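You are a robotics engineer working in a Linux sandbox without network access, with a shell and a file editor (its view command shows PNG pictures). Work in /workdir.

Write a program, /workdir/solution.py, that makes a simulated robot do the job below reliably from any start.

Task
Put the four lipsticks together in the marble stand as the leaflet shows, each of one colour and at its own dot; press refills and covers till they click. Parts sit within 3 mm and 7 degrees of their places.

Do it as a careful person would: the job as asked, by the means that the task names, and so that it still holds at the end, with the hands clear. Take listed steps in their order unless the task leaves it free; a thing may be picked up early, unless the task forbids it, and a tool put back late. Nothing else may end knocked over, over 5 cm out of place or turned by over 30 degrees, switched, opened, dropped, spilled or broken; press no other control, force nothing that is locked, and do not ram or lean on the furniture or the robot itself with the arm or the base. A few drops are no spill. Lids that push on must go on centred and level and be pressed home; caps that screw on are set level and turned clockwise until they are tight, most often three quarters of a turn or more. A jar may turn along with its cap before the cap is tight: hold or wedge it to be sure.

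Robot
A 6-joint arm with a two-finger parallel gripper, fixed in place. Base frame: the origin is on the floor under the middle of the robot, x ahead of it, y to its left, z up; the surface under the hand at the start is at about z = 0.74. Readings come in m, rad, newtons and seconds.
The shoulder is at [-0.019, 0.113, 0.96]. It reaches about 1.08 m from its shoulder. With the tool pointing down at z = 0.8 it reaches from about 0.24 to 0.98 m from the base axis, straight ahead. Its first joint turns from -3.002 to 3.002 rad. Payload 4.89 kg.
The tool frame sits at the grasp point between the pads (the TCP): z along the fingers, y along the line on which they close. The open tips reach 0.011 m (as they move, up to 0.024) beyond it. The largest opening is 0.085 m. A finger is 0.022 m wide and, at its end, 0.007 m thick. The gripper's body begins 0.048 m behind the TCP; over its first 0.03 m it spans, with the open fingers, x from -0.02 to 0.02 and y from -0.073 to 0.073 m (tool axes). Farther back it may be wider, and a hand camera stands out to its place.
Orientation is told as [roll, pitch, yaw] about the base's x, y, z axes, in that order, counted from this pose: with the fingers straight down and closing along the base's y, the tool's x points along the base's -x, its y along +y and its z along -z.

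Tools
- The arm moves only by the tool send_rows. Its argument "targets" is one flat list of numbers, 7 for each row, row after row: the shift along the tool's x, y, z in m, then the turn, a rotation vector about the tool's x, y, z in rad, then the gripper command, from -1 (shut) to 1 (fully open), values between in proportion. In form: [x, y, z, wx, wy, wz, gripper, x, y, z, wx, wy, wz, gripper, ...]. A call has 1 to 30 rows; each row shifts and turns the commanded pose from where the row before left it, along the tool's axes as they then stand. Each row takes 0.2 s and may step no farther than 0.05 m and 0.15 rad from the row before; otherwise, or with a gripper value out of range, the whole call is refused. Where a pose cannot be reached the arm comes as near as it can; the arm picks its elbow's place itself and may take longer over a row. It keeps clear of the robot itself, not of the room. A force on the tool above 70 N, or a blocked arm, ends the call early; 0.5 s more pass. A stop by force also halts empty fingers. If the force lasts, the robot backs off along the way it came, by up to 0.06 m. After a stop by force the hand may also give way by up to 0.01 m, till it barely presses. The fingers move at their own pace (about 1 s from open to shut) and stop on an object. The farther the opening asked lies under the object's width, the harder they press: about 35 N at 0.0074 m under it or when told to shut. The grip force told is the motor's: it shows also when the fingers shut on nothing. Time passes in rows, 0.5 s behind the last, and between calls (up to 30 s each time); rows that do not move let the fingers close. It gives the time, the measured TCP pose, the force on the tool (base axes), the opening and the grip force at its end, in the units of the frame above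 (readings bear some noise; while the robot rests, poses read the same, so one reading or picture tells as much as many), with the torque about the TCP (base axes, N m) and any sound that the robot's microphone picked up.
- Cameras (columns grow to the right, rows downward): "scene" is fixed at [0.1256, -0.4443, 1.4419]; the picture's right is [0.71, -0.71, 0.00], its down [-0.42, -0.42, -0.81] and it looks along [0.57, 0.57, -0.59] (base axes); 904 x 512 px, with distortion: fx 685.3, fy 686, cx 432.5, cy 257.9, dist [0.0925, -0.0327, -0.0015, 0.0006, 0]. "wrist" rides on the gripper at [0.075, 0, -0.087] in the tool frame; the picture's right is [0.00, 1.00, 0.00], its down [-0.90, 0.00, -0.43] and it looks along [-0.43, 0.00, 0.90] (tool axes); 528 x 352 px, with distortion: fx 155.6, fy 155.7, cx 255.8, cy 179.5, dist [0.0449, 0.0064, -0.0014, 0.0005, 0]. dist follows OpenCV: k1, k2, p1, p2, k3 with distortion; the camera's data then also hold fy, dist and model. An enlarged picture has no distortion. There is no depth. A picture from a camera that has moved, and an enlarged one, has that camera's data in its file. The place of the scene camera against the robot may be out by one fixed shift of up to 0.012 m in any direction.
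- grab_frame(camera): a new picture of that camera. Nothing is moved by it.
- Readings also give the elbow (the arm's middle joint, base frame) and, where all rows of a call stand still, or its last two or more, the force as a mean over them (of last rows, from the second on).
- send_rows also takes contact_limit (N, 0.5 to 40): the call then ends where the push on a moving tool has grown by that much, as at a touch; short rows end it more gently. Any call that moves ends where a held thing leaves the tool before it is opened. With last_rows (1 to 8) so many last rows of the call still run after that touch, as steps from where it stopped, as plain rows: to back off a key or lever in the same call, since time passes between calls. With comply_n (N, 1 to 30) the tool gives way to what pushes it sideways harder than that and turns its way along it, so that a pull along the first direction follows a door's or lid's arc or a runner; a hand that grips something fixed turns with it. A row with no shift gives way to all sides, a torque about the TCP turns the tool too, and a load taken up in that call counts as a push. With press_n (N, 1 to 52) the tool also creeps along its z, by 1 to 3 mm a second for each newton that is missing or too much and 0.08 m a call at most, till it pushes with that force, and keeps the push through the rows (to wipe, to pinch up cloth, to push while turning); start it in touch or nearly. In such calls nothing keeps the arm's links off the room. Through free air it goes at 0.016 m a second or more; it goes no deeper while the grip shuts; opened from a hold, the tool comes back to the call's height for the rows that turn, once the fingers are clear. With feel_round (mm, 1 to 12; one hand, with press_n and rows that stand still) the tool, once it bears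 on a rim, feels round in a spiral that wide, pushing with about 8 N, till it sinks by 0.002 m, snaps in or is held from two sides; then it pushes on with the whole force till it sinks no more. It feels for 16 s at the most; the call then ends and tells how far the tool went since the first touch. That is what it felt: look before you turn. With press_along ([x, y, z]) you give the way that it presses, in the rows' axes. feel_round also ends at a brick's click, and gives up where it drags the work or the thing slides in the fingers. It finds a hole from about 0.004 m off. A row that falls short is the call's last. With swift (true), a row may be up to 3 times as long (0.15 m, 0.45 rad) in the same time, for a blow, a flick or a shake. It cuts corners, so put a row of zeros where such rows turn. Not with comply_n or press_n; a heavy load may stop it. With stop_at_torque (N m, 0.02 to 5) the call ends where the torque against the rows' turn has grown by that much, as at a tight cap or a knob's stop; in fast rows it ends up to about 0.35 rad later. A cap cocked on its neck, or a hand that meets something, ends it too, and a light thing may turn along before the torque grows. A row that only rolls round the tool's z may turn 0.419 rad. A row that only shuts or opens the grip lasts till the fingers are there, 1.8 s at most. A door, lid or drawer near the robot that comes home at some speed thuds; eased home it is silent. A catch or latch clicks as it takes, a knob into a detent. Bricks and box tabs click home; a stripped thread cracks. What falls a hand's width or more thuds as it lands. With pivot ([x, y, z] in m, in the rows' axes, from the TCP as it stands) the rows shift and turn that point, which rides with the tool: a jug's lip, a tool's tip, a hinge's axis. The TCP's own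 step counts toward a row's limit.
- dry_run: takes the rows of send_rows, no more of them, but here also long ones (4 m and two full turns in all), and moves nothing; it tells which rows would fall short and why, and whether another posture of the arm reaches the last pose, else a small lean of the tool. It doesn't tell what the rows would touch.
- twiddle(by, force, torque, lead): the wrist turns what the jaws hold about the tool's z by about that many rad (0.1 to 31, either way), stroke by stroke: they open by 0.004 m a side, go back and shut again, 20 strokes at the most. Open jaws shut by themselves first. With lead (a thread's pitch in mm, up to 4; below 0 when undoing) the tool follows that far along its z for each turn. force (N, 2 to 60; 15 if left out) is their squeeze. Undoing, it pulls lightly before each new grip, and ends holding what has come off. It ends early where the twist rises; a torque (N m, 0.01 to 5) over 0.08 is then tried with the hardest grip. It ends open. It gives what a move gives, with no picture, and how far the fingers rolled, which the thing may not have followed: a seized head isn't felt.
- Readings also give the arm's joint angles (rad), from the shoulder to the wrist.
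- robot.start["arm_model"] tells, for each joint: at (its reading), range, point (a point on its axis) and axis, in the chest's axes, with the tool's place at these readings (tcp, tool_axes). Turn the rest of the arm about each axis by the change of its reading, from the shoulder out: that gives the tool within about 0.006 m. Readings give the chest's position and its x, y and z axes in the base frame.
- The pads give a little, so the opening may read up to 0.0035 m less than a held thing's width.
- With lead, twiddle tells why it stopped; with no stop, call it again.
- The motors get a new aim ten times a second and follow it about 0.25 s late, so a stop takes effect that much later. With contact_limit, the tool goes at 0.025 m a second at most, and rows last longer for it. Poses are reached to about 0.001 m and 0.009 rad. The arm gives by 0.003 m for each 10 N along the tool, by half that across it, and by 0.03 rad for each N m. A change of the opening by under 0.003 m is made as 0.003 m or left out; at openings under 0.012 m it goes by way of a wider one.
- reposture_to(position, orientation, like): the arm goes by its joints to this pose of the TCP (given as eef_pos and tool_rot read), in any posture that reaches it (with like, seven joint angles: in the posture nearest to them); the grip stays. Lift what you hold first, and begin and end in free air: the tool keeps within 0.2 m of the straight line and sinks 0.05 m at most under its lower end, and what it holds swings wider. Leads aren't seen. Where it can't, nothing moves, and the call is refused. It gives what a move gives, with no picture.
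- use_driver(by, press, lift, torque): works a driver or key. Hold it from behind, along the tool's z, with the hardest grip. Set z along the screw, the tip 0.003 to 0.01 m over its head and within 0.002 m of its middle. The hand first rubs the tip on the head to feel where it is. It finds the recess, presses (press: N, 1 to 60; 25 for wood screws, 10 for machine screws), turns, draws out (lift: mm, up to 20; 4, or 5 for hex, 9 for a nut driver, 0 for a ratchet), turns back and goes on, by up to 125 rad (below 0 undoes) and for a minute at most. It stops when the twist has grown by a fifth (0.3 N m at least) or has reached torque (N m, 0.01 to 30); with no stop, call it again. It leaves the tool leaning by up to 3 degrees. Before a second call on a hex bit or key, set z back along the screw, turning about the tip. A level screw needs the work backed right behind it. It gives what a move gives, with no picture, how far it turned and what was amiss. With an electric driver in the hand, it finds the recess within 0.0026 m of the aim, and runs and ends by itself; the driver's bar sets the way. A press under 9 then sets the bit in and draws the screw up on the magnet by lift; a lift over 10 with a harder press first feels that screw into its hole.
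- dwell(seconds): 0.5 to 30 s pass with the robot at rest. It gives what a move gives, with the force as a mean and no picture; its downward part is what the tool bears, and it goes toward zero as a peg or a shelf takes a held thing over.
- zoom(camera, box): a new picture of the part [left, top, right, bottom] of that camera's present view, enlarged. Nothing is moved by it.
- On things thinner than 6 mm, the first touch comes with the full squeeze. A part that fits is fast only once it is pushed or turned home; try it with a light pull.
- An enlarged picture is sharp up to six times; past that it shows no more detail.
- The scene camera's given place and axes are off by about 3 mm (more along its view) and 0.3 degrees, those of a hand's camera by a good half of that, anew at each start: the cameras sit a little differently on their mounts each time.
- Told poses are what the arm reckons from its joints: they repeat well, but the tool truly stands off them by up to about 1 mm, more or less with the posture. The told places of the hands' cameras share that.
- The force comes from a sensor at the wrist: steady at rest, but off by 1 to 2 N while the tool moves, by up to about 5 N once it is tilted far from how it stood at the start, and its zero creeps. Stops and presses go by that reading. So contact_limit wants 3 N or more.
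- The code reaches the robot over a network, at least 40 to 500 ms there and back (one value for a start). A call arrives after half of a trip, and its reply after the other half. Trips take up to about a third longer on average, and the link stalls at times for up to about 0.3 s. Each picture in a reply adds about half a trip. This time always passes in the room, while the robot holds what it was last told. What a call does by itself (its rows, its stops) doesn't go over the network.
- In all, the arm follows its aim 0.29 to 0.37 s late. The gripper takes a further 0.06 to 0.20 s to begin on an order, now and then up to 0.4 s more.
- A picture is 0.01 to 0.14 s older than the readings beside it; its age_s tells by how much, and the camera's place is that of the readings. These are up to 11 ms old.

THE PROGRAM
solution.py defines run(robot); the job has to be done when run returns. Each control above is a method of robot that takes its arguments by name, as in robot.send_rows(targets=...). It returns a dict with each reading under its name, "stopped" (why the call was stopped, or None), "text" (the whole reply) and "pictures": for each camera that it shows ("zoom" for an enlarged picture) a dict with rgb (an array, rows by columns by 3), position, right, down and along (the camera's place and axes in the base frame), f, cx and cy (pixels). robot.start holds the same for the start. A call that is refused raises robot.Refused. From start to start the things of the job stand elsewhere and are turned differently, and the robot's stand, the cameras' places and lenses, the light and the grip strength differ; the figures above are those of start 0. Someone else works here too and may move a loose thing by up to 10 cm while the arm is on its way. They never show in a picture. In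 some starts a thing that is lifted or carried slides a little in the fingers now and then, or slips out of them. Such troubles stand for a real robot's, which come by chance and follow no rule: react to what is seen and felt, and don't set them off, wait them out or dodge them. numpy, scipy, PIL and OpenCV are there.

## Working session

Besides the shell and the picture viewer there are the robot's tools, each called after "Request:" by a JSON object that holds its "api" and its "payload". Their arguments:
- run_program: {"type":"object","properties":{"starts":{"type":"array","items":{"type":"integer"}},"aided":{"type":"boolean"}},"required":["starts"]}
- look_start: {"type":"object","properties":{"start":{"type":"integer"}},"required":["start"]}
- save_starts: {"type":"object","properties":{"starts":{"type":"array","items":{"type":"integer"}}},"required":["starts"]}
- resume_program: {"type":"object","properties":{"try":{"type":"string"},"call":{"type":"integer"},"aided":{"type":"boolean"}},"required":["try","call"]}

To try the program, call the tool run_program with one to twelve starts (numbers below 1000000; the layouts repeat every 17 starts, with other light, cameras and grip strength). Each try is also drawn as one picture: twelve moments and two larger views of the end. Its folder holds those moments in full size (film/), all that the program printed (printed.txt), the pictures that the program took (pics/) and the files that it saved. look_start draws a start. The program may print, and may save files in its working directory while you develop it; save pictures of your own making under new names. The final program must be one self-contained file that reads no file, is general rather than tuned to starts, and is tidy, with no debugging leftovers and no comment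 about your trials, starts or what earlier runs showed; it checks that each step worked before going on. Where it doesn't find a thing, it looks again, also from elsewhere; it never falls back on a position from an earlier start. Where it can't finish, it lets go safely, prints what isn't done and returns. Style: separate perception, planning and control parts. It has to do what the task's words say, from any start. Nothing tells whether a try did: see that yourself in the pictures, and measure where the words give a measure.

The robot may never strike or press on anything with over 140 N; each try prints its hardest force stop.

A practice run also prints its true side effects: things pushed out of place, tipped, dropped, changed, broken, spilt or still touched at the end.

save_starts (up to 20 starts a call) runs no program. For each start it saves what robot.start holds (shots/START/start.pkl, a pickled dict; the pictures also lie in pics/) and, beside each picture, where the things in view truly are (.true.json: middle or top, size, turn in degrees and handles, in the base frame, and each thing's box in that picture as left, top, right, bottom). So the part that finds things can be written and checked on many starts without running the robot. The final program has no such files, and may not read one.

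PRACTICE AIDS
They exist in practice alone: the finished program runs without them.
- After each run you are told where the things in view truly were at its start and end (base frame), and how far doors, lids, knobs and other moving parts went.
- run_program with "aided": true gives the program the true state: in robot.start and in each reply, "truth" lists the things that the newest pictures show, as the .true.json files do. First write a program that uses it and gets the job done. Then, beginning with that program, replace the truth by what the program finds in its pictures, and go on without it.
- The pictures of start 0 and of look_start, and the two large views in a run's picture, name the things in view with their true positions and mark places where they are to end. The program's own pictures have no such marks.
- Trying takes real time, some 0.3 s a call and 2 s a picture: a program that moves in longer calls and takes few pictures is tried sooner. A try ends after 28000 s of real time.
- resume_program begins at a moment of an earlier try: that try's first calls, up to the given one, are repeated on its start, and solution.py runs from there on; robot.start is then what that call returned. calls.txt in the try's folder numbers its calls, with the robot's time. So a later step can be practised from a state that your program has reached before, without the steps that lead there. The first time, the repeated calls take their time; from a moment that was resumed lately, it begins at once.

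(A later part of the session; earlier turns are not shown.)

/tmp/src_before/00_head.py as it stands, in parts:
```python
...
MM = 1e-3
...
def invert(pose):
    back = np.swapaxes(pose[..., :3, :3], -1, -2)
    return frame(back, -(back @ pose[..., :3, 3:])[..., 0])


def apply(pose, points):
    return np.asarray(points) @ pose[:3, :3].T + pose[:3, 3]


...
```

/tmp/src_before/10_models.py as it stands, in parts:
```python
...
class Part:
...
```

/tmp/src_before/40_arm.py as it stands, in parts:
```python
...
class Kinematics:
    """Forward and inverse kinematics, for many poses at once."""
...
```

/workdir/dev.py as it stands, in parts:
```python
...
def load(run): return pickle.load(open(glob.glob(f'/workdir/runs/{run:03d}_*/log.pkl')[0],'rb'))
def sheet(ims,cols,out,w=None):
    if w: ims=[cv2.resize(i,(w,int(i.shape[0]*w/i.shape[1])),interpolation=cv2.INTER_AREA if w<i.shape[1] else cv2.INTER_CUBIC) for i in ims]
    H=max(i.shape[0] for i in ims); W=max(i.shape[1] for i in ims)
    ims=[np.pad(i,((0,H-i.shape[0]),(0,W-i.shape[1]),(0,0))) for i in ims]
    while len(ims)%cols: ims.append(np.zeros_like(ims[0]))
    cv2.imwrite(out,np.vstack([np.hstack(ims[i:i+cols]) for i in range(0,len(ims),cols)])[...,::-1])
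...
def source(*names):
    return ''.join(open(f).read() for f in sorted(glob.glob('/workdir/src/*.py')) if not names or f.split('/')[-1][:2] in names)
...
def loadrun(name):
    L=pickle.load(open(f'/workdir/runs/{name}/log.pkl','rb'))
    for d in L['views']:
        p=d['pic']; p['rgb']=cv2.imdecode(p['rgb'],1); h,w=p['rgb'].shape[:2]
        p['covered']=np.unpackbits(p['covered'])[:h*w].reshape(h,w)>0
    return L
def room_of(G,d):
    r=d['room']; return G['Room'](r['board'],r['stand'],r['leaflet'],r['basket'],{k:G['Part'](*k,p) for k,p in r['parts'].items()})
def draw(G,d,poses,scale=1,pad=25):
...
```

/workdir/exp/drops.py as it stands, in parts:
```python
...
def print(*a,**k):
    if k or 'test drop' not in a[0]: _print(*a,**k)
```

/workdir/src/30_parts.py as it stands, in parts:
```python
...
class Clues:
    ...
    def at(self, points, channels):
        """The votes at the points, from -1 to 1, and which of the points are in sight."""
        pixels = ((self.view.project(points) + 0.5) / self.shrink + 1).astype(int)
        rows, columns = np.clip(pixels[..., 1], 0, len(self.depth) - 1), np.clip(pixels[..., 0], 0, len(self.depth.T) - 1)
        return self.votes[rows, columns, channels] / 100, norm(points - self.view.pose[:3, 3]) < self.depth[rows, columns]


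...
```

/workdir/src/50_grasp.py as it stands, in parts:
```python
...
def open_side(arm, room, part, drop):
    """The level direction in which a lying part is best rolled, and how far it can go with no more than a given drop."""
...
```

Request:
{"api": "run_program", "payload": {"starts": [221,223,225,227,229,231,233,236]}}

```text
start 221: the program ran to its end; ended at 4060 s after 2694 calls; force stops 2, the hardest at 70 N; side effects: none; picture: runs/025_start221/film.png
truly, at the start (base frame, m): lipstick case middle [0.75, 0.427, 0.758], turned 51.0 degrees; lipstick case middle [0.602, 0.389, 0.75], turned -91.0 degrees; lipstick case middle [0.849, 0.307, 0.75], turned 90.0 degrees; lipstick case middle [0.596, 0.312, 0.75], turned 93.0 degrees; lipstick refill middle [0.645, 0.258, 0.756], turned -18.0 degrees; lipstick cover middle [0.685, -0.127, 0.758], turned -21.0 degrees; lipstick refill middle [0.788, -0.073, 0.757], turned -63.0 degrees; lipstick cover middle [0.883, -0.224, 0.751], turned -179.0 degrees; lipstick refill middle [0.691, 0.456, 0.749], turned -71.0 degrees; lipstick cover middle [0.644, -0.084, 0.758], turned 83.0 degrees; lipstick refill middle [0.838, 0.202, 0.748], turned 113.0 degrees; lipstick cover middle [0.601, -0.145, 0.751], turned 176.0 degrees
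truly, at the end (base frame, m): lipstick case middle [0.732, 0.137, 0.776], turned 116.0 degrees; lipstick case middle [0.731, 0.089, 0.776], turned 114.0 degrees; lipstick case middle [0.732, 0.041, 0.776], turned 62.0 degrees; lipstick case middle [0.731, -0.008, 0.776], turned -132.0 degrees; lipstick cover middle [0.732, 0.137, 0.818], turned -160.0 degrees; lipstick refill middle [0.707, 0.173, 0.756], turned -85.0 degrees; lipstick cover middle [0.883, -0.224, 0.751], turned -179.0 degrees; lipstick cover middle [0.732, 0.041, 0.818], turned 72.0 degrees; lipstick cover middle [0.731, -0.008, 0.818], turned 130.0 degrees; lipstick stand middle [0.723, 0.065, 0.761], turned -90.0 degrees; lipstick work board middle [0.725, 0.065, 0.75], turned -90.0 degrees; lipstick leaflet middle [0.972, 0.048, 0.873], turned -90.0 degrees
pink case: it has moved
red refill: it slipped out
red refill: it slipped out
pink refill: there is no room for the fingers
pink refill: there is no room for the fingers
Not done: the pink refill is not in its place.
Not done: the pink cover is not in its place.

start 223: the program ran to its end; ended at 2093 s after 2190 calls; force stops 0; side effects: none; picture: runs/025_start223/film.png
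truly, at the start (base frame, m): lipstick case middle [0.657, 0.404, 0.766], turned -151.0 degrees; lipstick case middle [0.695, 0.741, 0.758], turned -116.0 degrees; lipstick case middle [0.641, 0.516, 0.766], turned 63.0 degrees; lipstick case middle [0.622, 0.597, 0.758], turned 124.0 degrees; lipstick refill middle [0.548, 0.466, 0.749], turned -176.0 degrees; lipstick cover middle [0.662, 0.205, 0.759], turned -64.0 degrees; lipstick refill middle [0.798, 0.238, 0.757], turned -108.0 degrees; lipstick cover middle [0.63, 0.117, 0.757], turned -179.0 degrees; lipstick refill middle [0.872, 0.627, 0.749], turned -6.0 degrees; lipstick cover middle [0.811, -0.006, 0.75], turned -91.0 degrees; lipstick refill middle [0.837, 0.537, 0.748], turned 78.0 degrees; lipstick cover middle [0.567, 0.317, 0.751], turned -10.0 degrees
truly, at the end (base frame, m): lipstick case middle [0.731, 0.437, 0.776], turned -91.0 degrees; lipstick case middle [0.731, 0.39, 0.776], turned 57.0 degrees; lipstick case middle [0.732, 0.341, 0.776], turned 65.0 degrees; lipstick case middle [0.732, 0.294, 0.776], turned -168.0 degrees; lipstick refill middle [0.729, 0.477, 0.756], turned -99.0 degrees; lipstick cover middle [0.662, 0.205, 0.759], turned -64.0 degrees; lipstick cover middle [0.731, 0.39, 0.818], turned -25.0 degrees; lipstick cover middle [0.732, 0.341, 0.818], turned -117.0 degrees; lipstick cover middle [0.732, 0.294, 0.818], turned -116.0 degrees; lipstick stand middle [0.722, 0.365, 0.761], turned -90.0 degrees; lipstick work board middle [0.725, 0.365, 0.75], turned -90.0 degrees; lipstick leaflet middle [0.975, 0.279, 0.873], turned -91.0 degrees
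pink case: it slipped out
pink refill: it was not found
purple refill: it was not found
red refill: there is no room for the fingers
red refill: there is no room for the fingers
red refill: there is no room for the fingers
red refill: there is no room for the fingers
red refill: there is no room for the fingers
red refill: there is no room for the fingers
red refill: there is no room for the fingers
red refill: there is no room for the fingers
red refill: there is no room for the fingers
red refill: there is no room for the fingers
red refill: there is no room for the fingers
red refill: there is no room for the fingers
Not done: the red refill is not in its place.
Not done: the red cover is not in its place.

start 225: the program ran to its end; ended at 3534 s after 2842 calls; force stops 0; side effects: none; picture: runs/025_start225/film.png
truly, at the start (base frame, m): lipstick case middle [0.702, 0.679, 0.758], turned 124.0 degrees; lipstick case middle [0.539, 0.66, 0.766], turned 103.0 degrees; lipstick case middle [0.505, 0.154, 0.75], turned 94.0 degrees; lipstick case middle [0.541, 0.431, 0.766], turned 144.0 degrees; lipstick refill middle [0.551, 0.368, 0.756], turned 70.0 degrees; lipstick cover middle [0.461, 0.279, 0.751], turned 5.0 degrees; lipstick refill middle [0.696, 0.294, 0.756], turned 112.0 degrees; lipstick cover middle [0.57, 0.023, 0.758], turned -59.0 degrees; lipstick refill middle [0.487, 0.483, 0.749], turned 9.0 degrees; lipstick cover middle [0.588, 0.101, 0.758], turned -123.0 degrees; lipstick refill middle [0.743, 0.276, 0.748], turned -33.0 degrees; lipstick cover middle [0.689, 0.056, 0.758], turned 177.0 degrees; lipstick stand middle [0.622, 0.315, 0.761], turned -90.0 degrees; lipstick work board middle [0.625, 0.315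, 0.75], turned -90.0 degrees; lipstick leaflet middle [0.88, 0.315, 0.873], turned -90.0 degrees
truly, at the end (base frame, m): lipstick case middle [0.989, 0.603, 0.75], turned 178.0 degrees; lipstick case middle [0.63, 0.339, 0.776], turned 177.0 degrees; lipstick case middle [0.63, 0.291, 0.776], turned 104.0 degrees; lipstick case middle [0.631, 0.243, 0.776], turned 48.0 degrees; lipstick refill middle [0.553, 0.372, 0.757], turned 69.0 degrees; lipstick cover middle [0.461, 0.279, 0.751], turned 5.0 degrees; lipstick refill middle [0.649, 0.424, 0.757], turned -80.0 degrees; lipstick cover middle [0.569, 0.021, 0.759], turned -124.0 degrees; lipstick cover middle [0.63, 0.291, 0.818], turned -177.0 degrees; lipstick cover middle [0.631, 0.243, 0.818], turned -155.0 degrees; lipstick stand middle [0.622, 0.315, 0.761], turned -90.0 degrees; lipstick work board middle [0.625, 0.315, 0.75], turned -90.0 degrees; lipstick leaflet middle [0.88, 0.315, 0.873], turned -90.0 degrees
pink case: it has shifted
red case: there is no room for the fingers
red case: there is no room for the fingers
red case: there is no room for the fingers
red case: there is no room for the fingers
red case: there is no room for the fingers
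red case: there is no room for the fingers
red case: there is no room for the fingers
red case: there is no room for the fingers
red case: there is no room for the fingers
red case: there is no room for the fingers
red case: there is no room for the fingers
red case: there is no room for the fingers
red case: there is no room for the fingers
red case: there is no room for the fingers
red case: there is no room for the fingers
Not done: the red case is not in its place.
Not done: the red refill is not in its place.
Not done: the pink refill is not in its place.
Not done: the red cover is not in its place.
Not done: the pink cover is not in its place.

start 227: the program ran to its end; ended at 2166 s after 1763 calls; force stops 0; side effects: none; picture: runs/025_start227/film.png
truly, at the start (base frame, m): lipstick case middle [0.207, 0.645, 0.75], turned 135.0 degrees; lipstick case middle [0.016, 0.911, 0.758], turned 38.0 degrees; lipstick case middle [0.055, 0.804, 0.75], turned 135.0 degrees; lipstick case middle [0.166, 0.7, 0.75], turned 137.0 degrees; lipstick refill middle [0.159, 0.978, 0.757], turned -136.0 degrees; lipstick cover middle [0.438, 0.479, 0.758], turned 110.0 degrees; lipstick refill middle [0.493, 0.595, 0.757], turned -172.0 degrees; lipstick cover middle [0.394, 0.533, 0.759], turned -143.0 degrees; lipstick refill middle [0.085, 0.981, 0.748], turned 126.0 degrees; lipstick cover middle [0.615, 0.532, 0.758], turned 147.0 degrees; lipstick refill middle [0.282, 0.918, 0.748], turned -90.0 degrees; lipstick cover middle [0.592, 0.68, 0.75], turned 79.0 degrees; lipstick stand middle [0.323, 0.698, 0.761], turned -45.0 degrees; lipstick work board middle [0.325, 0.7, 0.75], turned -45.0 degrees
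truly, at the end (base frame, m): lipstick case middle [0.279, 0.754, 0.776], turned -134.0 degrees; lipstick case middle [0.312, 0.722, 0.776], turned 78.0 degrees; lipstick case middle [0.347, 0.687, 0.776], turned -8.0 degrees; lipstick case middle [0.381, 0.653, 0.776], turned -157.0 degrees; lipstick refill middle [0.134, 0.58, 0.748], turned -87.0 degrees; lipstick cover middle [0.438, 0.479, 0.758], turned 110.0 degrees; lipstick refill middle [0.24, 0.77, 0.756], turned -34.0 degrees; lipstick cover middle [0.394, 0.533, 0.759], turned -143.0 degrees; lipstick cover middle [0.347, 0.687, 0.818], turned -107.0 degrees; lipstick cover middle [0.381, 0.653, 0.818], turned -163.0 degrees; lipstick stand middle [0.323, 0.698, 0.761], turned -45.0 degrees; lipstick work board middle [0.325, 0.7, 0.75], turned -45.0 degrees; lipstick leaflet middle [0.475, 0.897, 0.873], turned -44.0 degrees
red refill: it was not found
red refill: it was not found
pink refill: there is no room for the fingers
pink refill: there is no room for the fingers
pink refill: there is no room for the fingers
pink refill: there is no room for the fingers
pink refill: there is no room for the fingers
pink refill: there is no room for the fingers
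pink refill: there is no room for the fingers
pink refill: there is no room for the fingers
pink refill: there is no room for the fingers
pink refill: there is no room for the fingers
Not done: the red refill is not in its place.
Not done: the pink refill is not in its place.
Not done: the red cover is not in its place.
Not done: the pink cover is not in its place.

start 229: the program ran to its end; ended at 2639 s after 2611 calls; force stops 0; side effects: none; picture: runs/025_start229/film.png
truly, at the start (base frame, m): lipstick case middle [0.546, 0.505, 0.766], turned -153.0 degrees; lipstick case middle [0.571, 0.692, 0.758], turned 25.0 degrees; lipstick case middle [0.729, 0.621, 0.758], turned -17.0 degrees; lipstick case middle [0.558, 0.297, 0.766], turned 62.0 degrees; lipstick refill middle [0.65, 0.674, 0.748], turned 89.0 degrees; lipstick cover middle [0.559, -0.088, 0.751], turned 59.0 degrees; lipstick refill middle [0.759, 0.421, 0.748], turned 172.0 degrees; lipstick cover middle [0.455, 0.097, 0.751], turned -145.0 degrees; lipstick refill middle [0.544, 0.553, 0.756], turned -169.0 degrees; lipstick cover middle [0.559, 0.385, 0.759], turned 39.0 degrees; lipstick refill middle [0.692, 0.262, 0.756], turned 118.0 degrees; lipstick cover middle [0.674, 0.089, 0.759], turned 88.0 degrees
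truly, at the end (base frame, m): lipstick case middle [0.632, 0.388, 0.776], turned -150.0 degrees; lipstick case middle [0.631, 0.34, 0.776], turned 65.0 degrees; lipstick case middle [0.63, 0.291, 0.776], turned -31.0 degrees; lipstick case middle [0.63, 0.243, 0.776], turned 46.0 degrees; lipstick cover middle [0.632, 0.388, 0.818], turned 63.0 degrees; lipstick cover middle [0.631, 0.34, 0.818], turned -146.0 degrees; lipstick refill middle [0.62, 0.422, 0.756], turned -101.0 degrees; lipstick cover middle [0.559, 0.385, 0.759], turned 39.0 degrees; lipstick refill middle [0.595, 0.462, 0.768], turned -101.0 degrees; lipstick cover middle [0.674, 0.089, 0.759], turned 88.0 degrees; lipstick stand middle [0.622, 0.315, 0.761], turned -90.0 degrees; lipstick work board middle [0.625, 0.315, 0.75], turned -90.0 degrees; lipstick leaflet middle [0.867, 0.297, 0.873], turned -90.0 degrees
pink case: it slipped out
orange refill: it was not found
orange refill: it was not found
purple refill: it was not found
purple refill: it was not found
purple refill: it was not found
orange refill: it was not found
orange refill: it has moved
purple refill: it has moved
orange refill: there is no room for the fingers
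purple refill: there is no room for the fingers
purple refill: there is no room for the fingers
purple refill: there is no room for the fingers
purple refill: there is no room for the fingers
orange refill: there is no room for the fingers
orange refill: there is no room for the fingers
orange refill: there is no room for the fingers
orange refill: there is no room for the fingers
purple refill: there is no room for the fingers
purple refill: there is no room for the fingers
purple refill: there is no room for the fingers
purple refill: there is no room for the fingers
orange refill: there is no room for the fingers
orange refill: there is no room for the fingers
orange refill: there is no room for the fingers
orange refill: there is no room for the fingers
purple refill: there is no room for the fingers
purple refill: there is no room for the fingers
purple refill: there is no room for the fingers
purple refill: there is no room for the fingers
Not done: the orange refill is not in its place.
Not done: the purple refill is not in its place.
Not done: the orange cover is not in its place.
Not done: the purple cover is not in its place.

start 231: the program ran to its end; ended at 2121 s after 1497 calls; force stops 0; side effects: none; picture: runs/025_start231/film.png
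truly, at the start (base frame, m): lipstick case middle [0.599, 0.275, 0.766], turned 47.0 degrees; lipstick case middle [0.55, 0.67, 0.758], turned 32.0 degrees; lipstick case middle [0.589, 0.555, 0.766], turned 163.0 degrees; lipstick case middle [0.63, 0.571, 0.769], turned -90.0 degrees; lipstick refill middle [0.785, 0.662, 0.751], turned -57.0 degrees; lipstick cover middle [0.726, 0.083, 0.759], turned 172.0 degrees; lipstick refill middle [0.791, 0.225, 0.748], turned 55.0 degrees; lipstick cover middle [0.729, 0.031, 0.759], turned -135.0 degrees; lipstick refill middle [0.59, 0.449, 0.756], turned -161.0 degrees; lipstick cover middle [0.636, 0.145, 0.759], turned 176.0 degrees; lipstick refill middle [0.802, 0.468, 0.748], turned -136.0 degrees; lipstick cover middle [0.71, -0.009, 0.758], turned 167.0 degrees; lipstick stand middle [0.672, 0.315, 0.761], turned -90.0 degrees; lipstick work board middle [0.675, 0.315, 0.75], turned -90.0 degrees
truly, at the end (base frame, m): lipstick case middle [0.68, 0.388, 0.776], turned 17.0 degrees; lipstick case middle [0.681, 0.339, 0.776], turned 2.0 degrees; lipstick case middle [0.681, 0.292, 0.776], turned -136.0 degrees; lipstick case middle [0.681, 0.243, 0.776], turned -108.0 degrees; lipstick refill middle [0.66, 0.426, 0.756], turned 82.0 degrees; lipstick cover middle [0.725, 0.083, 0.759], turned 172.0 degrees; lipstick cover middle [0.681, 0.339, 0.818], turned -176.0 degrees; lipstick cover middle [0.681, 0.292, 0.818], turned -177.0 degrees; lipstick cover middle [0.681, 0.243, 0.818], turned 160.0 degrees; lipstick stand middle [0.672, 0.315, 0.761], turned -90.0 degrees; lipstick work board middle [0.675, 0.315, 0.75], turned -90.0 degrees; lipstick leaflet middle [0.93, 0.315, 0.873], turned -90.0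 degrees
purple refill: it has moved
red refill: there is no room for the fingers
red refill: there is no room for the fingers
red refill: there is no room for the fingers
red refill: there is no room for the fingers
red refill: there is no room for the fingers
red refill: there is no room for the fingers
red refill: there is no room for the fingers
red refill: there is no room for the fingers
red refill: there is no room for the fingers
red refill: there is no room for the fingers
red refill: there is no room for the fingers
purple cover: it has shifted
Not done: the red refill is not in its place.
Not done: the red cover is not in its place.

start 233: the program ran to its end; ended at 1692 s after 1467 calls; force stops 0; side effects: none; picture: runs/025_start233/film.png
truly, at the start (base frame, m): lipstick case middle [0.513, 0.52, 0.75], turned -91.0 degrees; lipstick case middle [0.535, 0.749, 0.758], turned -135.0 degrees; lipstick case middle [0.523, 0.477, 0.758], turned -36.0 degrees; lipstick case middle [0.58, 0.621, 0.769], turned -90.0 degrees; lipstick refill middle [0.734, 0.674, 0.75], turned 60.0 degrees; lipstick cover middle [0.546, 0.266, 0.759], turned -169.0 degrees; lipstick refill middle [0.739, 0.493, 0.748], turned -71.0 degrees; lipstick cover middle [0.479, 0.438, 0.751], turned -42.0 degrees; lipstick refill middle [0.736, 0.598, 0.748], turned -8.0 degrees; lipstick cover middle [0.659, 0.041, 0.758], turned 174.0 degrees; lipstick refill middle [0.759, 0.582, 0.748], turned -45.0 degrees; lipstick cover middle [0.707, 0.019, 0.758], turned 26.0 degrees
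truly, at the end (base frame, m): lipstick case middle [0.632, 0.436, 0.776], turned -143.0 degrees; lipstick case middle [0.631, 0.389, 0.776], turned 173.0 degrees; lipstick case middle [0.631, 0.341, 0.776], turned -51.0 degrees; lipstick case middle [0.631, 0.293, 0.776], turned -108.0 degrees; lipstick refill middle [0.613, 0.475, 0.756], turned -86.0 degrees; lipstick cover middle [0.543, 0.266, 0.759], turned -169.0 degrees; lipstick cover middle [0.631, 0.389, 0.818], turned -162.0 degrees; lipstick cover middle [0.631, 0.341, 0.818], turned 84.0 degrees; lipstick cover middle [0.631, 0.293, 0.818], turned -168.0 degrees; lipstick stand middle [0.622, 0.365, 0.761], turned -90.0 degrees; lipstick work board middle [0.625, 0.365, 0.75], turned -90.0 degrees; lipstick leaflet middle [0.88, 0.365, 0.873], turned -90.0 degrees
red refill: it has moved
red refill: there is no room for the fingers
red refill: there is no room for the fingers
red refill: there is no room for the fingers
red refill: there is no room for the fingers
red refill: there is no room for the fingers
red refill: there is no room for the fingers
red refill: there is no room for the fingers
red refill: there is no room for the fingers
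red refill: there is no room for the fingers
red refill: there is no room for the fingers
red refill: there is no room for the fingers
red refill: there is no room for the fingers
red refill: there is no room for the fingers
Not done: the red refill is not in its place.
Not done: the red cover is not in its place.

start 236: the program ran to its end; ended at 2916 s after 2903 calls; force stops 1, the hardest at 70 N; side effects: ls case purple on the floor; picture: runs/025_start236/film.png
truly, at the start (base frame, m): lipstick case middle [0.499, 0.234, 0.75], turned -90.0 degrees; lipstick case middle [0.582, 0.613, 0.766], turned 22.0 degrees; lipstick case middle [0.541, 0.503, 0.766], turned -165.0 degrees; lipstick case middle [0.632, 0.648, 0.75], turned 1.0 degrees; lipstick refill middle [0.475, 0.37, 0.749], turned -161.0 degrees; lipstick cover middle [0.577, 0.016, 0.759], turned 95.0 degrees; lipstick refill middle [0.747, 0.265, 0.748], turned -53.0 degrees; lipstick cover middle [0.78, 0.005, 0.751], turned -178.0 degrees; lipstick refill middle [0.777, 0.528, 0.749], turned 24.0 degrees; lipstick cover middle [0.561, 0.074, 0.759], turned -5.0 degrees; lipstick refill middle [0.735, 0.331, 0.75], turned 57.0 degrees; lipstick cover middle [0.522, 0.098, 0.755], turned -142.0 degrees; lipstick stand middle [0.622, 0.265, 0.761], turned -90.0 degrees
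truly, at the end (base frame, m): lipstick case middle [0.63, 0.338, 0.776], turned -60.0 degrees; lipstick case middle [0.631, 0.289, 0.776], turned 62.0 degrees; lipstick case middle [0.631, 0.241, 0.776], turned -164.0 degrees; lipstick refill middle [0.593, 0.38, 0.756], turned 90.0 degrees; lipstick cover middle [0.578, 0.016, 0.759], turned 95.0 degrees; lipstick cover middle [0.631, 0.289, 0.818], turned -146.0 degrees; lipstick cover middle [0.631, 0.241, 0.818], turned -168.0 degrees; lipstick refill middle [0.736, 0.33, 0.75], turned 47.0 degrees; lipstick cover middle [0.522, 0.098, 0.755], turned -142.0 degrees; lipstick stand middle [0.622, 0.265, 0.761], turned -90.0 degrees; lipstick work board middle [0.625, 0.265, 0.75], turned -90.0 degrees; lipstick leaflet middle [0.88, 0.265, 0.873], turned -90.0 degrees
purple case: it was not found
purple case: it was not found
Not done: the purple case is not in its place.
Not done: the red refill is not in its place.
Not done: the purple refill is not in its place.
Not done: the red cover is not in its place.
Not done: the purple cover is not in its place.
```

```bash
cd /workdir; for s in 221 236; do echo == $s; grep -n -i -B9 -A4 "70 N\|force on the tool\|stopped" runs/025_start$s/log.txt | grep -v "^--" | grep -i -B9 -A4 "70" | cut -c1-200 | head -60; done; grep -h "rolled\|touch" runs/025_start233/log.txt | cut -c1-160
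```

```text
== 221
342-[1778 2660] inspect d[0.1, -0.0, 0.0] 0.0deg 0.99
343-[1778 2660] height refill-pink 0.47 0.21
344-[1778 2660] height refill-pink 0.47 0.21
345-[1873 2758] survey 12 11
346-[1879 2781] checked refill-pink 0.84 0.84 0.93
347-[1879 2781] look refill-pink d[-0.9, -0.2, 0.0] 0.2deg 
348-[1882 2793] checked refill-pink 0.88 0.87 0.95
349-[1882 2793] look refill-pink d[-0.0, 0.0, 0.0] 0.0deg 
350-[1884 2799] touch d[0.2, 0.2, -0.2] 0.3deg [0.5, 0.7, -0.4]
351:[1885 2801]    ! ['stops so far: 1, the hardest at 70 N', 'stopped in row 8: the force on the tool passed its limit at 70 N (the readings are from after the stop); the commanded pose is now the me
352-[1885 2801] rolled d[35.0, 1.7, 0.0] 0.0deg d[-21.3, -0.7, -0.2] 0.3deg [0.7, 0.1, -0.5]
353:[1886 2804]    ! ['stops so far: 1, the hardest at 70 N']
354-[1886 2804] == refill-pink 5
355:[1887 2809]    ! ['stops so far: 1, the hardest at 70 N']
356:[1890 2813]    ! ['stops so far: 1, the hardest at 70 N']
357-[1892 2813] checked refill-pink 0.19 -0.65 0.14
358-[1892 2813] checked refill-pink 0.20 -0.0649 0.20
359-[1892 2813] checked refill-pink 0.32 0.58 0.46
360:[1893 2818]    ! ['stops so far: 1, the hardest at 70 N']
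361-[1895 2818] inspect d[-0.1, -0.2, 0.0] 0.0deg 0.99
362-[1895 2818] height refill-pink 0.54 0.23
363-[1895 2818] height refill-pink 0.54 0.23
364:[1896 2824]    ! ['stops so far: 1, the hardest at 70 N']
365:[1906 2835]    ! ['stops so far: 1, the hardest at 70 N']
366:[1915 2844]    ! ['stops so far: 1, the hardest at 70 N']
367:[1925 2855]    ! ['stops so far: 1, the hardest at 70 N']
368:[1934 2864]    ! ['stops so far: 1, the hardest at 70 N']
369:[1944 2874]    ! ['stops so far: 1, the hardest at 70 N']
370:[1954 2885]    ! ['stops so far: 1, the hardest at 70 N']
371:[1964 2895]    ! ['stops so far: 1, the hardest at 70 N']
372:[1974 2905]    ! ['stops so far: 1, the hardest at 70 N']
373:[1984 2915]    ! ['stops so far: 1, the hardest at 70 N']
374:[1993 2927]    ! ['stops so far: 1, the hardest at 70 N']
375-[2001 2927] survey 12 11
376:[2002 2946]    ! ['stops so far: 1, the hardest at 70 N']
377:[2005 2950]    ! ['stops so far: 1, the hardest at 70 N']
378-[2007 2950] checked refill-pink 0.88 0.82 0.90
379-[2007 2950] look refill-pink d[-1.1, -0.4, 0.0] 0.2deg 
380:[2008 2956]    ! ['stops so far: 1, the hardest at 70 N']
381:[2009 2961]    ! ['stops so far: 1, the hardest at 70 N']
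382-[2010 2961] checked refill-pink 0.86 0.86 0.93
383-[2010 2961] look refill-pink d[0.1, 0.1, 0.0] 0.0deg 
384:[2011 2964]    ! ['stops so far: 1, the hardest at 70 N']
385:[2012 2967]    ! ['stops so far: 1, the hardest at 70 N']
386-[2012 2967] touch d[0.6, 0.3, -0.1] 0.3deg [0.0, 0.4, -0.3]
387:[2013 2972]    ! ['stops so far: 1, the hardest at 70 N']
388-[2013 2972] rolled d[35.0, 1.7, 0.0] 0.0deg d[0.8, 0.4, -4.9] 0.2deg [-0.3, 0.9, 2.4]
389:[2014 2974]    ! ['stops so far: 1, the hardest at 70 N']
390-[2014 2974] == refill-pink 6
391:[2015 2979]    ! ['stops so far: 1, the hardest at 70 N']
392:[2018 2983]    ! ['stops so far: 1, the hardest at 70 N']
393-[2020 2983] checked refill-pink 0.24 -0.63 0.25
394-[2020 2983] checked refill-pink 0.22 0.0639 0.16
395-[2020 2983] checked refill-pink 0.35 0.86 0.44
396:[2021 2988]    ! ['stops so far: 1, the hardest at 70 N']
397-[2023 2988] inspect d[0.1, 0.3, 0.0] 0.0deg 0.98
398-[2023 2988] height refill-pink 0.54 0.21
399-[2023 2988] height refill-pink 0.54 0.21
400:[2024 2994]    ! ['stops so far: 1, the hardest at 70 N']
401:[2033 3004]    ! ['stops so far: 1, the hardest at 70 N']
== 236
249-[1382 1336] grasp 2.9(a75B r-0 g5.0 d5.0 h32 w17)
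250-[1385 1343] down d[-0.2, 0.2, -0.9] 0.1deg [-1.2, 0.4, 1.7]
251-[1386 1344] shut 0.0168 [-0.8, 0.1, 1.3]
252-[1392 1362] held d[-1.2, 0.4, 0.7] 0.4deg 0.85 0.0168 
253-[1393 1362] stand d[0.3, -0.6, -0.1] 0.0deg 0.57
254-[1395 1367] over d[0.9, 0.3, 0.2] 0.3deg 
255-[1396 1368] slide 18.47 [1.0, 0.4] [0.3, 0.0, 0.9]
256-[1397 1370] press {} 18.17 [1.2, 0.3] [0.7, -0.8, 7.1]
257-[1398 1371] slide 18.27 [1.1, 0.4] [1.0, 0.2, 2.4]
258:[1399 1377]    ! ['the tool went since the first touch: [-0.0021, 0.0022, -0.0177]', 'heard: snap', 'stopped in row 5: it sank and bears again, or is held from two sides; the commanded pose is now
259-[1399 1377] press {'feel_round': 4} 0.37 [-0.9, 2.0] [0.4, -0.3, 2.4]
260-[1400 1378] slide 0.27 [-0.8, 1.9] [0.1, 0.3, 3.5]
--
423-[2458 2423] height refill-red 0.29 0.17
424-[2458 2423] height case-purple -1.04 0.29
425-[2458 2423] height case-purple -1.04 0.29
426-[2553 2478] survey 11 11
427-[2559 2496] checked refill-red 0.92 0.82 0.92
428-[2559 2496] look refill-red d[-0.3, -0.9, 0.0] 0.6deg 
429-[2562 2512] checked refill-red 0.93 0.85 0.86
430-[2562 2512] look refill-red d[-0.0, -0.0, 0.0] 0.0deg 
431-[2564 2516] touch d[-0.3, 0.0, -0.0] 0.2deg [0.1, -0.1, 0.5]
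432:[2565 2518]    ! ['stops so far: 1, the hardest at 70 N', 'stopped in row 6: the force on the tool passed its limit at 70 N (the readings are from after the stop); the commanded pose is now the me
433-[2565 2518] rolled d[35.0, -0.1, 0.0] 0.0deg d[-25.5, 0.1, -0.1] 0.2deg [0.2, 0.0, 0.1]
434:[2566 2520]    ! ['stops so far: 1, the hardest at 70 N']
435-[2566 2520] == refill-red 14
436:[2567 2525]    ! ['stops so far: 1, the hardest at 70 N']
437:[2570 2528]    ! ['stops so far: 1, the hardest at 70 N']
438-[2572 2528] checked refill-red 0.28 -0.68 0.27
439-[2572 2528] checked refill-red 0.26 -0.0882 0.28
440-[2572 2528] checked refill-red 0.21 0.47 0.20
441:[2573 2532]    ! ['stops so far: 1, the hardest at 70 N']
442-[2575 2532] inspect d[0.2, 0.0, -0.0] 0.0deg 0.99
443-[2575 2532] height refill-red 0.50 0.17
444-[2575 2532] height refill-red 0.50 0.17
445-[2575 2532] height case-purple -1.09 0.31
446-[2575 2532] height case-purple -1.09 0.31
447:[2576 2536]    ! ['stops so far: 1, the hardest at 70 N']
448:[2586 2542]    ! ['stops so far: 1, the hardest at 70 N']
449:[2595 2547]    ! ['stops so far: 1, the hardest at 70 N']
450:[2605 2553]    ! ['stops so far: 1, the hardest at 70 N']
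451:[2614 2558]    ! ['stops so far: 1, the hardest at 70 N']
452:[2624 2563]    ! ['stops so far: 1, the hardest at 70 N']
453:[2634 2568]    ! ['stops so far: 1, the hardest at 70 N']
454:[2644 2574]    ! ['stops so far: 1, the hardest at 70 N']
455:[2654 2579]    ! ['stops so far: 1, the hardest at 70 N']
456:[2664 2584]    ! ['stops so far: 1, the hardest at 70 N']
457:[2673 2591]    ! ['stops so far: 1, the hardest at 70 N']
458-[2681 2591] survey 11 11
459:[2682 2607]    ! ['stops so far: 1, the hardest at 70 N']
460:[2685 2610]    ! ['stops so far: 1, the hardest at 70 N']
461-[2687 2610] checked refill-red 0.92 0.81 0.92
462-[2687 2610] look refill-red d[-0.4, -0.3, 0.0] 0.9deg 
463:[2688 2620]    ! ['stops so far: 1, the hardest at 70 N']
464:[2689 2625]    ! ['stops so far: 1, the hardest at 70 N']
465-[2690 2625] checked refill-red 0.94 0.80 0.87
466-[2690 2625] look refill-red d[-0.1, 0.0, 0.0] 0.0deg 
467:[2691 2627]    ! ['stops so far: 1, the hardest at 70 N']
468:[2692 2629]    ! ['stops so far: 1, the hardest at 70 N']
469-[2692 2629] touch d[-0.2, -0.1, -0.2] 0.1deg [-0.5, -0.3, 0.2]
[91 102]    ! ['the tool went since the first touch: [-0.0002, 0.0008, -0.0158]', 'stopped in row 5: it sank and bears again, or is held from two sides; the com
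[1005 1145] touch d[-1.0, -0.4, -0.1] 0.5deg [0.1, -0.2, 0.6]
[1006 1148] rolled d[-0.6, 8.0, -0.3] 0.0deg d[-0.8, 0.4, -0.1] 0.4deg [-0.7, -0.7, 5.1]
```

```bash
cd /workdir; cat > my/t_drag2.py <<'EOF'
from dev import *
def LOG(*a): pass
exec(source('00','10','20','30','40','50'))
np.set_printoptions(precision=1,suppress=True)
import os
CASES=[]
for s,key in ((221,('refill','pink')),(223,('refill','red')),(225,('refill','pink')),(225,('case','red')),(227,('refill','pink')),(229,('refill','orange')),(229,('refill','purple')),(231,('refill','red')),(233,('refill','red')),(236,('refill','red'))):
    L=pickle.load(open(f'runs/025_start{s}/log.pkl','rb')); ds=[d for d in L['views'] if d['tag']=='pick' and d['key']==key]
    for d in (ds[-1],):
        room=room_of(globals(),d); p=room.parts[key]=Part(*key,d['pose']); q=p.at(invert(room.board)@p.pose)
        print(s,key,q.middle*1e3,np.round(q.axis*100), 'stand',(invert(room.board)@room.stand)[:2,3]*1e3,'runs',[round(open_side(Kinematics(L['shoulder']),room,p,x)[1]*1e3) for x in(MM,15*MM)])
        CASES.append((s,key,d['room'],d['pose'],L['shoulder']))
    print('   ',[tuple(np.round(apply(invert(d['room']['board']),Part(*key,d['pose']).middle)[:2]*1e3).astype(int).tolist()) for d in ds][::3])
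pickle.dump(CASES,open('my/stuck.pkl','wb'))
EOF
./py my/t_drag2.py
```

```text
221 ('refill', 'pink') [-17.6 108.3  16.5] [-100.   -9.   -0.] stand [0.5 0.1] runs [1, 1]
    [(62, -138), (2, 106), (2, 106), (2, 110), (37, 111), (1, 110), (1, 110), (36, 112), (-2, 108), (-2, 112), (-3, 112), (32, 114), (-6, 112), (-10, 111), (-10, 111), (-11, 111), (-13, 111), (22, 113), (-18, 113), (-18, 108)]
223 ('refill', 'red') [  4.9 112.   16.5] [-99.  15.   0.] stand [0.4 0.1] runs [1, 1]
    [(-177, 101), (3, 111), (-2, 113), (5, 106), (5, 109), (5, 112), (5, 112), (5, 112), (5, 112), (5, 112), (5, 112), (5, 112), (5, 112)]
225 ('refill', 'pink') [ 23.9 109.7  16.5] [100.  -6.  -0.] stand [-0.1  0.2] runs [1, 1]
    [(69, -18), (-8, 106), (-7, 105), (-7, 114), (-42, 114), (-4, 113), (-3, 114), (-38, 114), (0, 114), (-35, 114), (3, 112), (5, 113), (-30, 114), (8, 113), (-27, 114), (10, 113), (14, 112), (-20, 114), (17, 113), (-18, 115), (21, 113), (24, 113), (24, 107), (24, 110)]
225 ('case', 'red') [363.4 286.9  10.4] [  4. 100.  -0.] stand [ 0.1 -0. ] runs [45, 45]
    [(77, 364), (364, 288), (365, 288), (364, 288), (364, 288), (364, 287), (365, 287), (364, 287), (364, 287), (364, 287), (363, 287), (363, 287)]
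227 ('refill', 'pink') [-11.6 109.8  16.5] [98. 19.  0.] stand [-0.1 -0.1] runs [-3, -3]
    [(44, -193), (119, -143), (-9, 112), (-9, 113), (-9, 113), (-12, 113), (-12, 113), (-12, 110), (-11, 110), (-12, 110), (-11, 110), (-11, 110), (-11, 110), (-12, 110)]
229 ('refill', 'orange') [ -5.3 107.3  16.5] [ 98. -19.   0.] stand [ 0.3 -0.2] runs [45, 45]
    [(-81, 238), (-5, 108), (-5, 105), (-5, 106), (-5, 106), (-5, 106), (-6, 106), (-6, 107), (-5, 106), (-5, 107), (-5, 107), (-5, 107), (-5, 107), (-5, 107), (-5, 107), (-5, 107), (-5, 107), (-5, 107), (-5, 107), (-5, 107), (-5, 107), (-5, 107), (-5, 107)]
229 ('refill', 'purple') [ -5.3 107.3  16.5] [ 98. -19.   0.] stand [ 0.3 -0.2] runs [45, 45]
    [(67, -54), (-5, 119), (-5, 117), (-4, 114), (-5, 118), (-5, 114), (-5, 117), (-4, 114), (-6, 118), (-5, 119), (-6, 119), (21, 115), (-4, 131), (-5, 107), (-5, 107), (-5, 107), (-5, 107), (-5, 107), (-5, 107), (-5, 107), (-5, 107), (-5, 107), (-5, 107), (-5, 107), (-5, 107), (-5, 107), (-5, 107)]
231 ('refill', 'red') [-15.1 110.5  16.5] [-99.  14.  -0.] stand [ 0.1 -0.1] runs [-1, -1]
    [(111, 347), (4, 113), (4, 112), (4, 112), (4, 114), (-1, 115), (34, 115), (-15, 107), (-15, 111), (-15, 111), (-15, 110), (-15, 111), (-15, 111), (-15, 111)]
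233 ('refill', 'red') [-12.2 109.5  16.5] [100.   8.  -0.] stand [0.2 0. ] runs [-1, -1]
    [(109, 309), (33, 293), (33, 293), (-26, 237), (-12, 107), (-12, 106), (-12, 110), (-12, 110), (-12, 110), (-12, 110), (-12, 110), (-12, 110), (-12, 110), (-12, 109)]
236 ('refill', 'red') [-29.6 114.3  16.5] [-100.   -1.   -0.] stand [0.2 0.2] runs [7, 7]
    [(-150, 105), (3, 108), (3, 108), (3, 111), (38, 113), (-2, 112), (-4, 114), (31, 115), (-4, 114), (31, 115), (-8, 113), (-11, 114), (24, 114), (-14, 114), (-14, 114), (21, 114), (-16, 114), (-23, 114), (12, 114), (-25, 114), (10, 114), (-25, 114), (-29, 114), (-30, 114)]
```

```bash
cd /workdir; grep -v "stops so far" runs/025_start227/log.txt | grep -B22 -m2 "SETBACK red refill it was not" | cut -c1-150 | tail -48; echo ======;  grep -B16 "it was not found" runs/025_start223/log.txt | grep -v height| cut -c1-150
```

```text
[1054 1293] inspect d[-0.2, -0.2, -0.0] 0.0deg 0.98
[1054 1293] height refill-red 0.32 0.24
[1054 1293] height refill-red 0.32 0.24
[1054 1293] height refill-pink 1.54 0.19
[1054 1293] height refill-pink 1.67 0.19
[1154 1363] survey 12 11
[1160 1383] checked refill-red 0.98 0.74 0.98
[1160 1383] look refill-red d[0.8, 0.8, 0.0] 0.5deg 
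[1160 1383] DROP refill-red -55.00 134.00 56.00 46.33 0.30 -0.95 0.0594 end -228.00 148.00 9.00 -0.0004
[1164 1391] checked refill-red 0.97 0.74 0.99
[1164 1391] look refill-red d[0.1, 0.0, 0.0] 0.1deg 
[1164 1391] grasp 2.4(a30A r-0 g5.0 d7.1 h26 w17)
[1167 1398] down d[0.2, 0.1, -0.7] 0.3deg [-2.2, -0.3, 3.1]
[1168 1399] shut 0.0166 [-2.2, -0.9, 3.6]
[1171 1410] SETBACK red refill test drop 
[1172 1412] == refill-red 3
[1175 1414] inspect d[0.4, 0.3, 0.0] 0.0deg 0.99
[1175 1414] height refill-red 0.34 0.26
[1175 1414] height refill-red 0.34 0.26
[1270 1483] survey 12 11
[1276 1503] checked refill-red 0.56 0.66 0.38
[1276 1503] checked refill-red 0.55 0.69 0.40
[1276 1503] SETBACK red refill it was not found 
[1277 1505] == refill-red 4
[1280 1508] inspect d[-0.0, -0.2, 0.0] 0.0deg 0.98
[1280 1508] height refill-red 0.44 0.26
[1280 1508] height refill-red 0.44 0.26
[1376 1576] survey 12 11
[1384 1597] checked refill-red 0.47 0.65 0.40
[1384 1597] checked refill-red 0.46 0.64 0.40
[1384 1597] DROP refill-red -16.00 82.00 110.00 79.62 0.11 -0.15 0.98 lost it was not found
[1384 1597] SETBACK red refill it was not found 
======
[612 627] checked refill-pink 0.37 0.59 0.61
[612 627] checked refill-pink 0.90 0.85 0.92
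[612 627] look refill-pink d[-4.8, -1.1, 23.1] 14.9deg 
[616 634] checked refill-pink 0.89 0.85 0.87
[616 634] look refill-pink d[-0.0, 0.0, 0.0] 0.1deg 
[616 634] grasp 2.8(a105B r-10 g5.0 d7.1 h5 w13)
[619 640] down d[0.2, 0.8, -0.7] 0.2deg [-0.3, -1.0, 0.7]
[620 641] shut 0.0127 [-0.1, -1.1, 0.7]
[623 649] SETBACK pink refill test drop 
[624 650] == refill-pink 1
[627 653] inspect d[0.1, 0.1, 0.0] 0.0deg 0.99
[731 701] survey 12 11
[737 719] checked refill-pink 0.37 0.69 0.25
[737 719] checked refill-pink 0.47 0.64 0.25
[737 719] SETBACK pink refill it was not found 
--
[1146 1063] look refill-purple d[0.9, 0.1, 5.3] 8.5deg 
[1146 1063] DROP refill-purple -53.00 -30.00 142.00 133.42 -1.00 0.0427 0.0293 end -260.00 -226.00 9.00 -0.0001
[1150 1070] checked refill-purple 0.66 0.87 0.77
[1150 1070] checked refill-purple 0.66 0.87 0.76
[1150 1070] look refill-purple d[-0.0, 0.4, 0.0] 0.4deg 
[1150 1070] grasp 2.3(a30A r0 g5.0 d7.1 h26 w17)
[1153 1076] down d[1.0, 0.2, -0.2] 0.4deg [1.2, -4.0, -0.2]
[1154 1078] shut 0.0167 [1.1, -3.5, 0.0]
[1157 1085] SETBACK purple refill test drop 
[1158 1086] == refill-purple 1
[1161 1094] inspect d[0.1, 0.4, -0.0] 0.0deg 1.00
[1258 1140] survey 12 11
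[1266 1158] checked refill-purple 0.48 -0.0670 0.00
[1266 1158] checked refill-purple 0.49 -0.0663 0.00
[1266 1158] SETBACK purple refill it was not found 
```

```bash
cd /workdir; cat > my/v16.py <<'EOF'
from dev import *
exec(source('00','10','20','30'))
ims=[]
for r,ns in(('025_start227',(1276,)),('025_start223',(737,1266,1150))):
    L=loadrun(r)
    for d in L['views']:
        if d['tag']=='pick' and d['n'] in ns: ims.append(cv2.resize(draw(globals(),d,[d['pose']],1,60),(350,300),interpolation=cv2.INTER_AREA))
sheet(ims,4,'my/o.png')
EOF
./py my/v16.py
```

```text
(no output)
```

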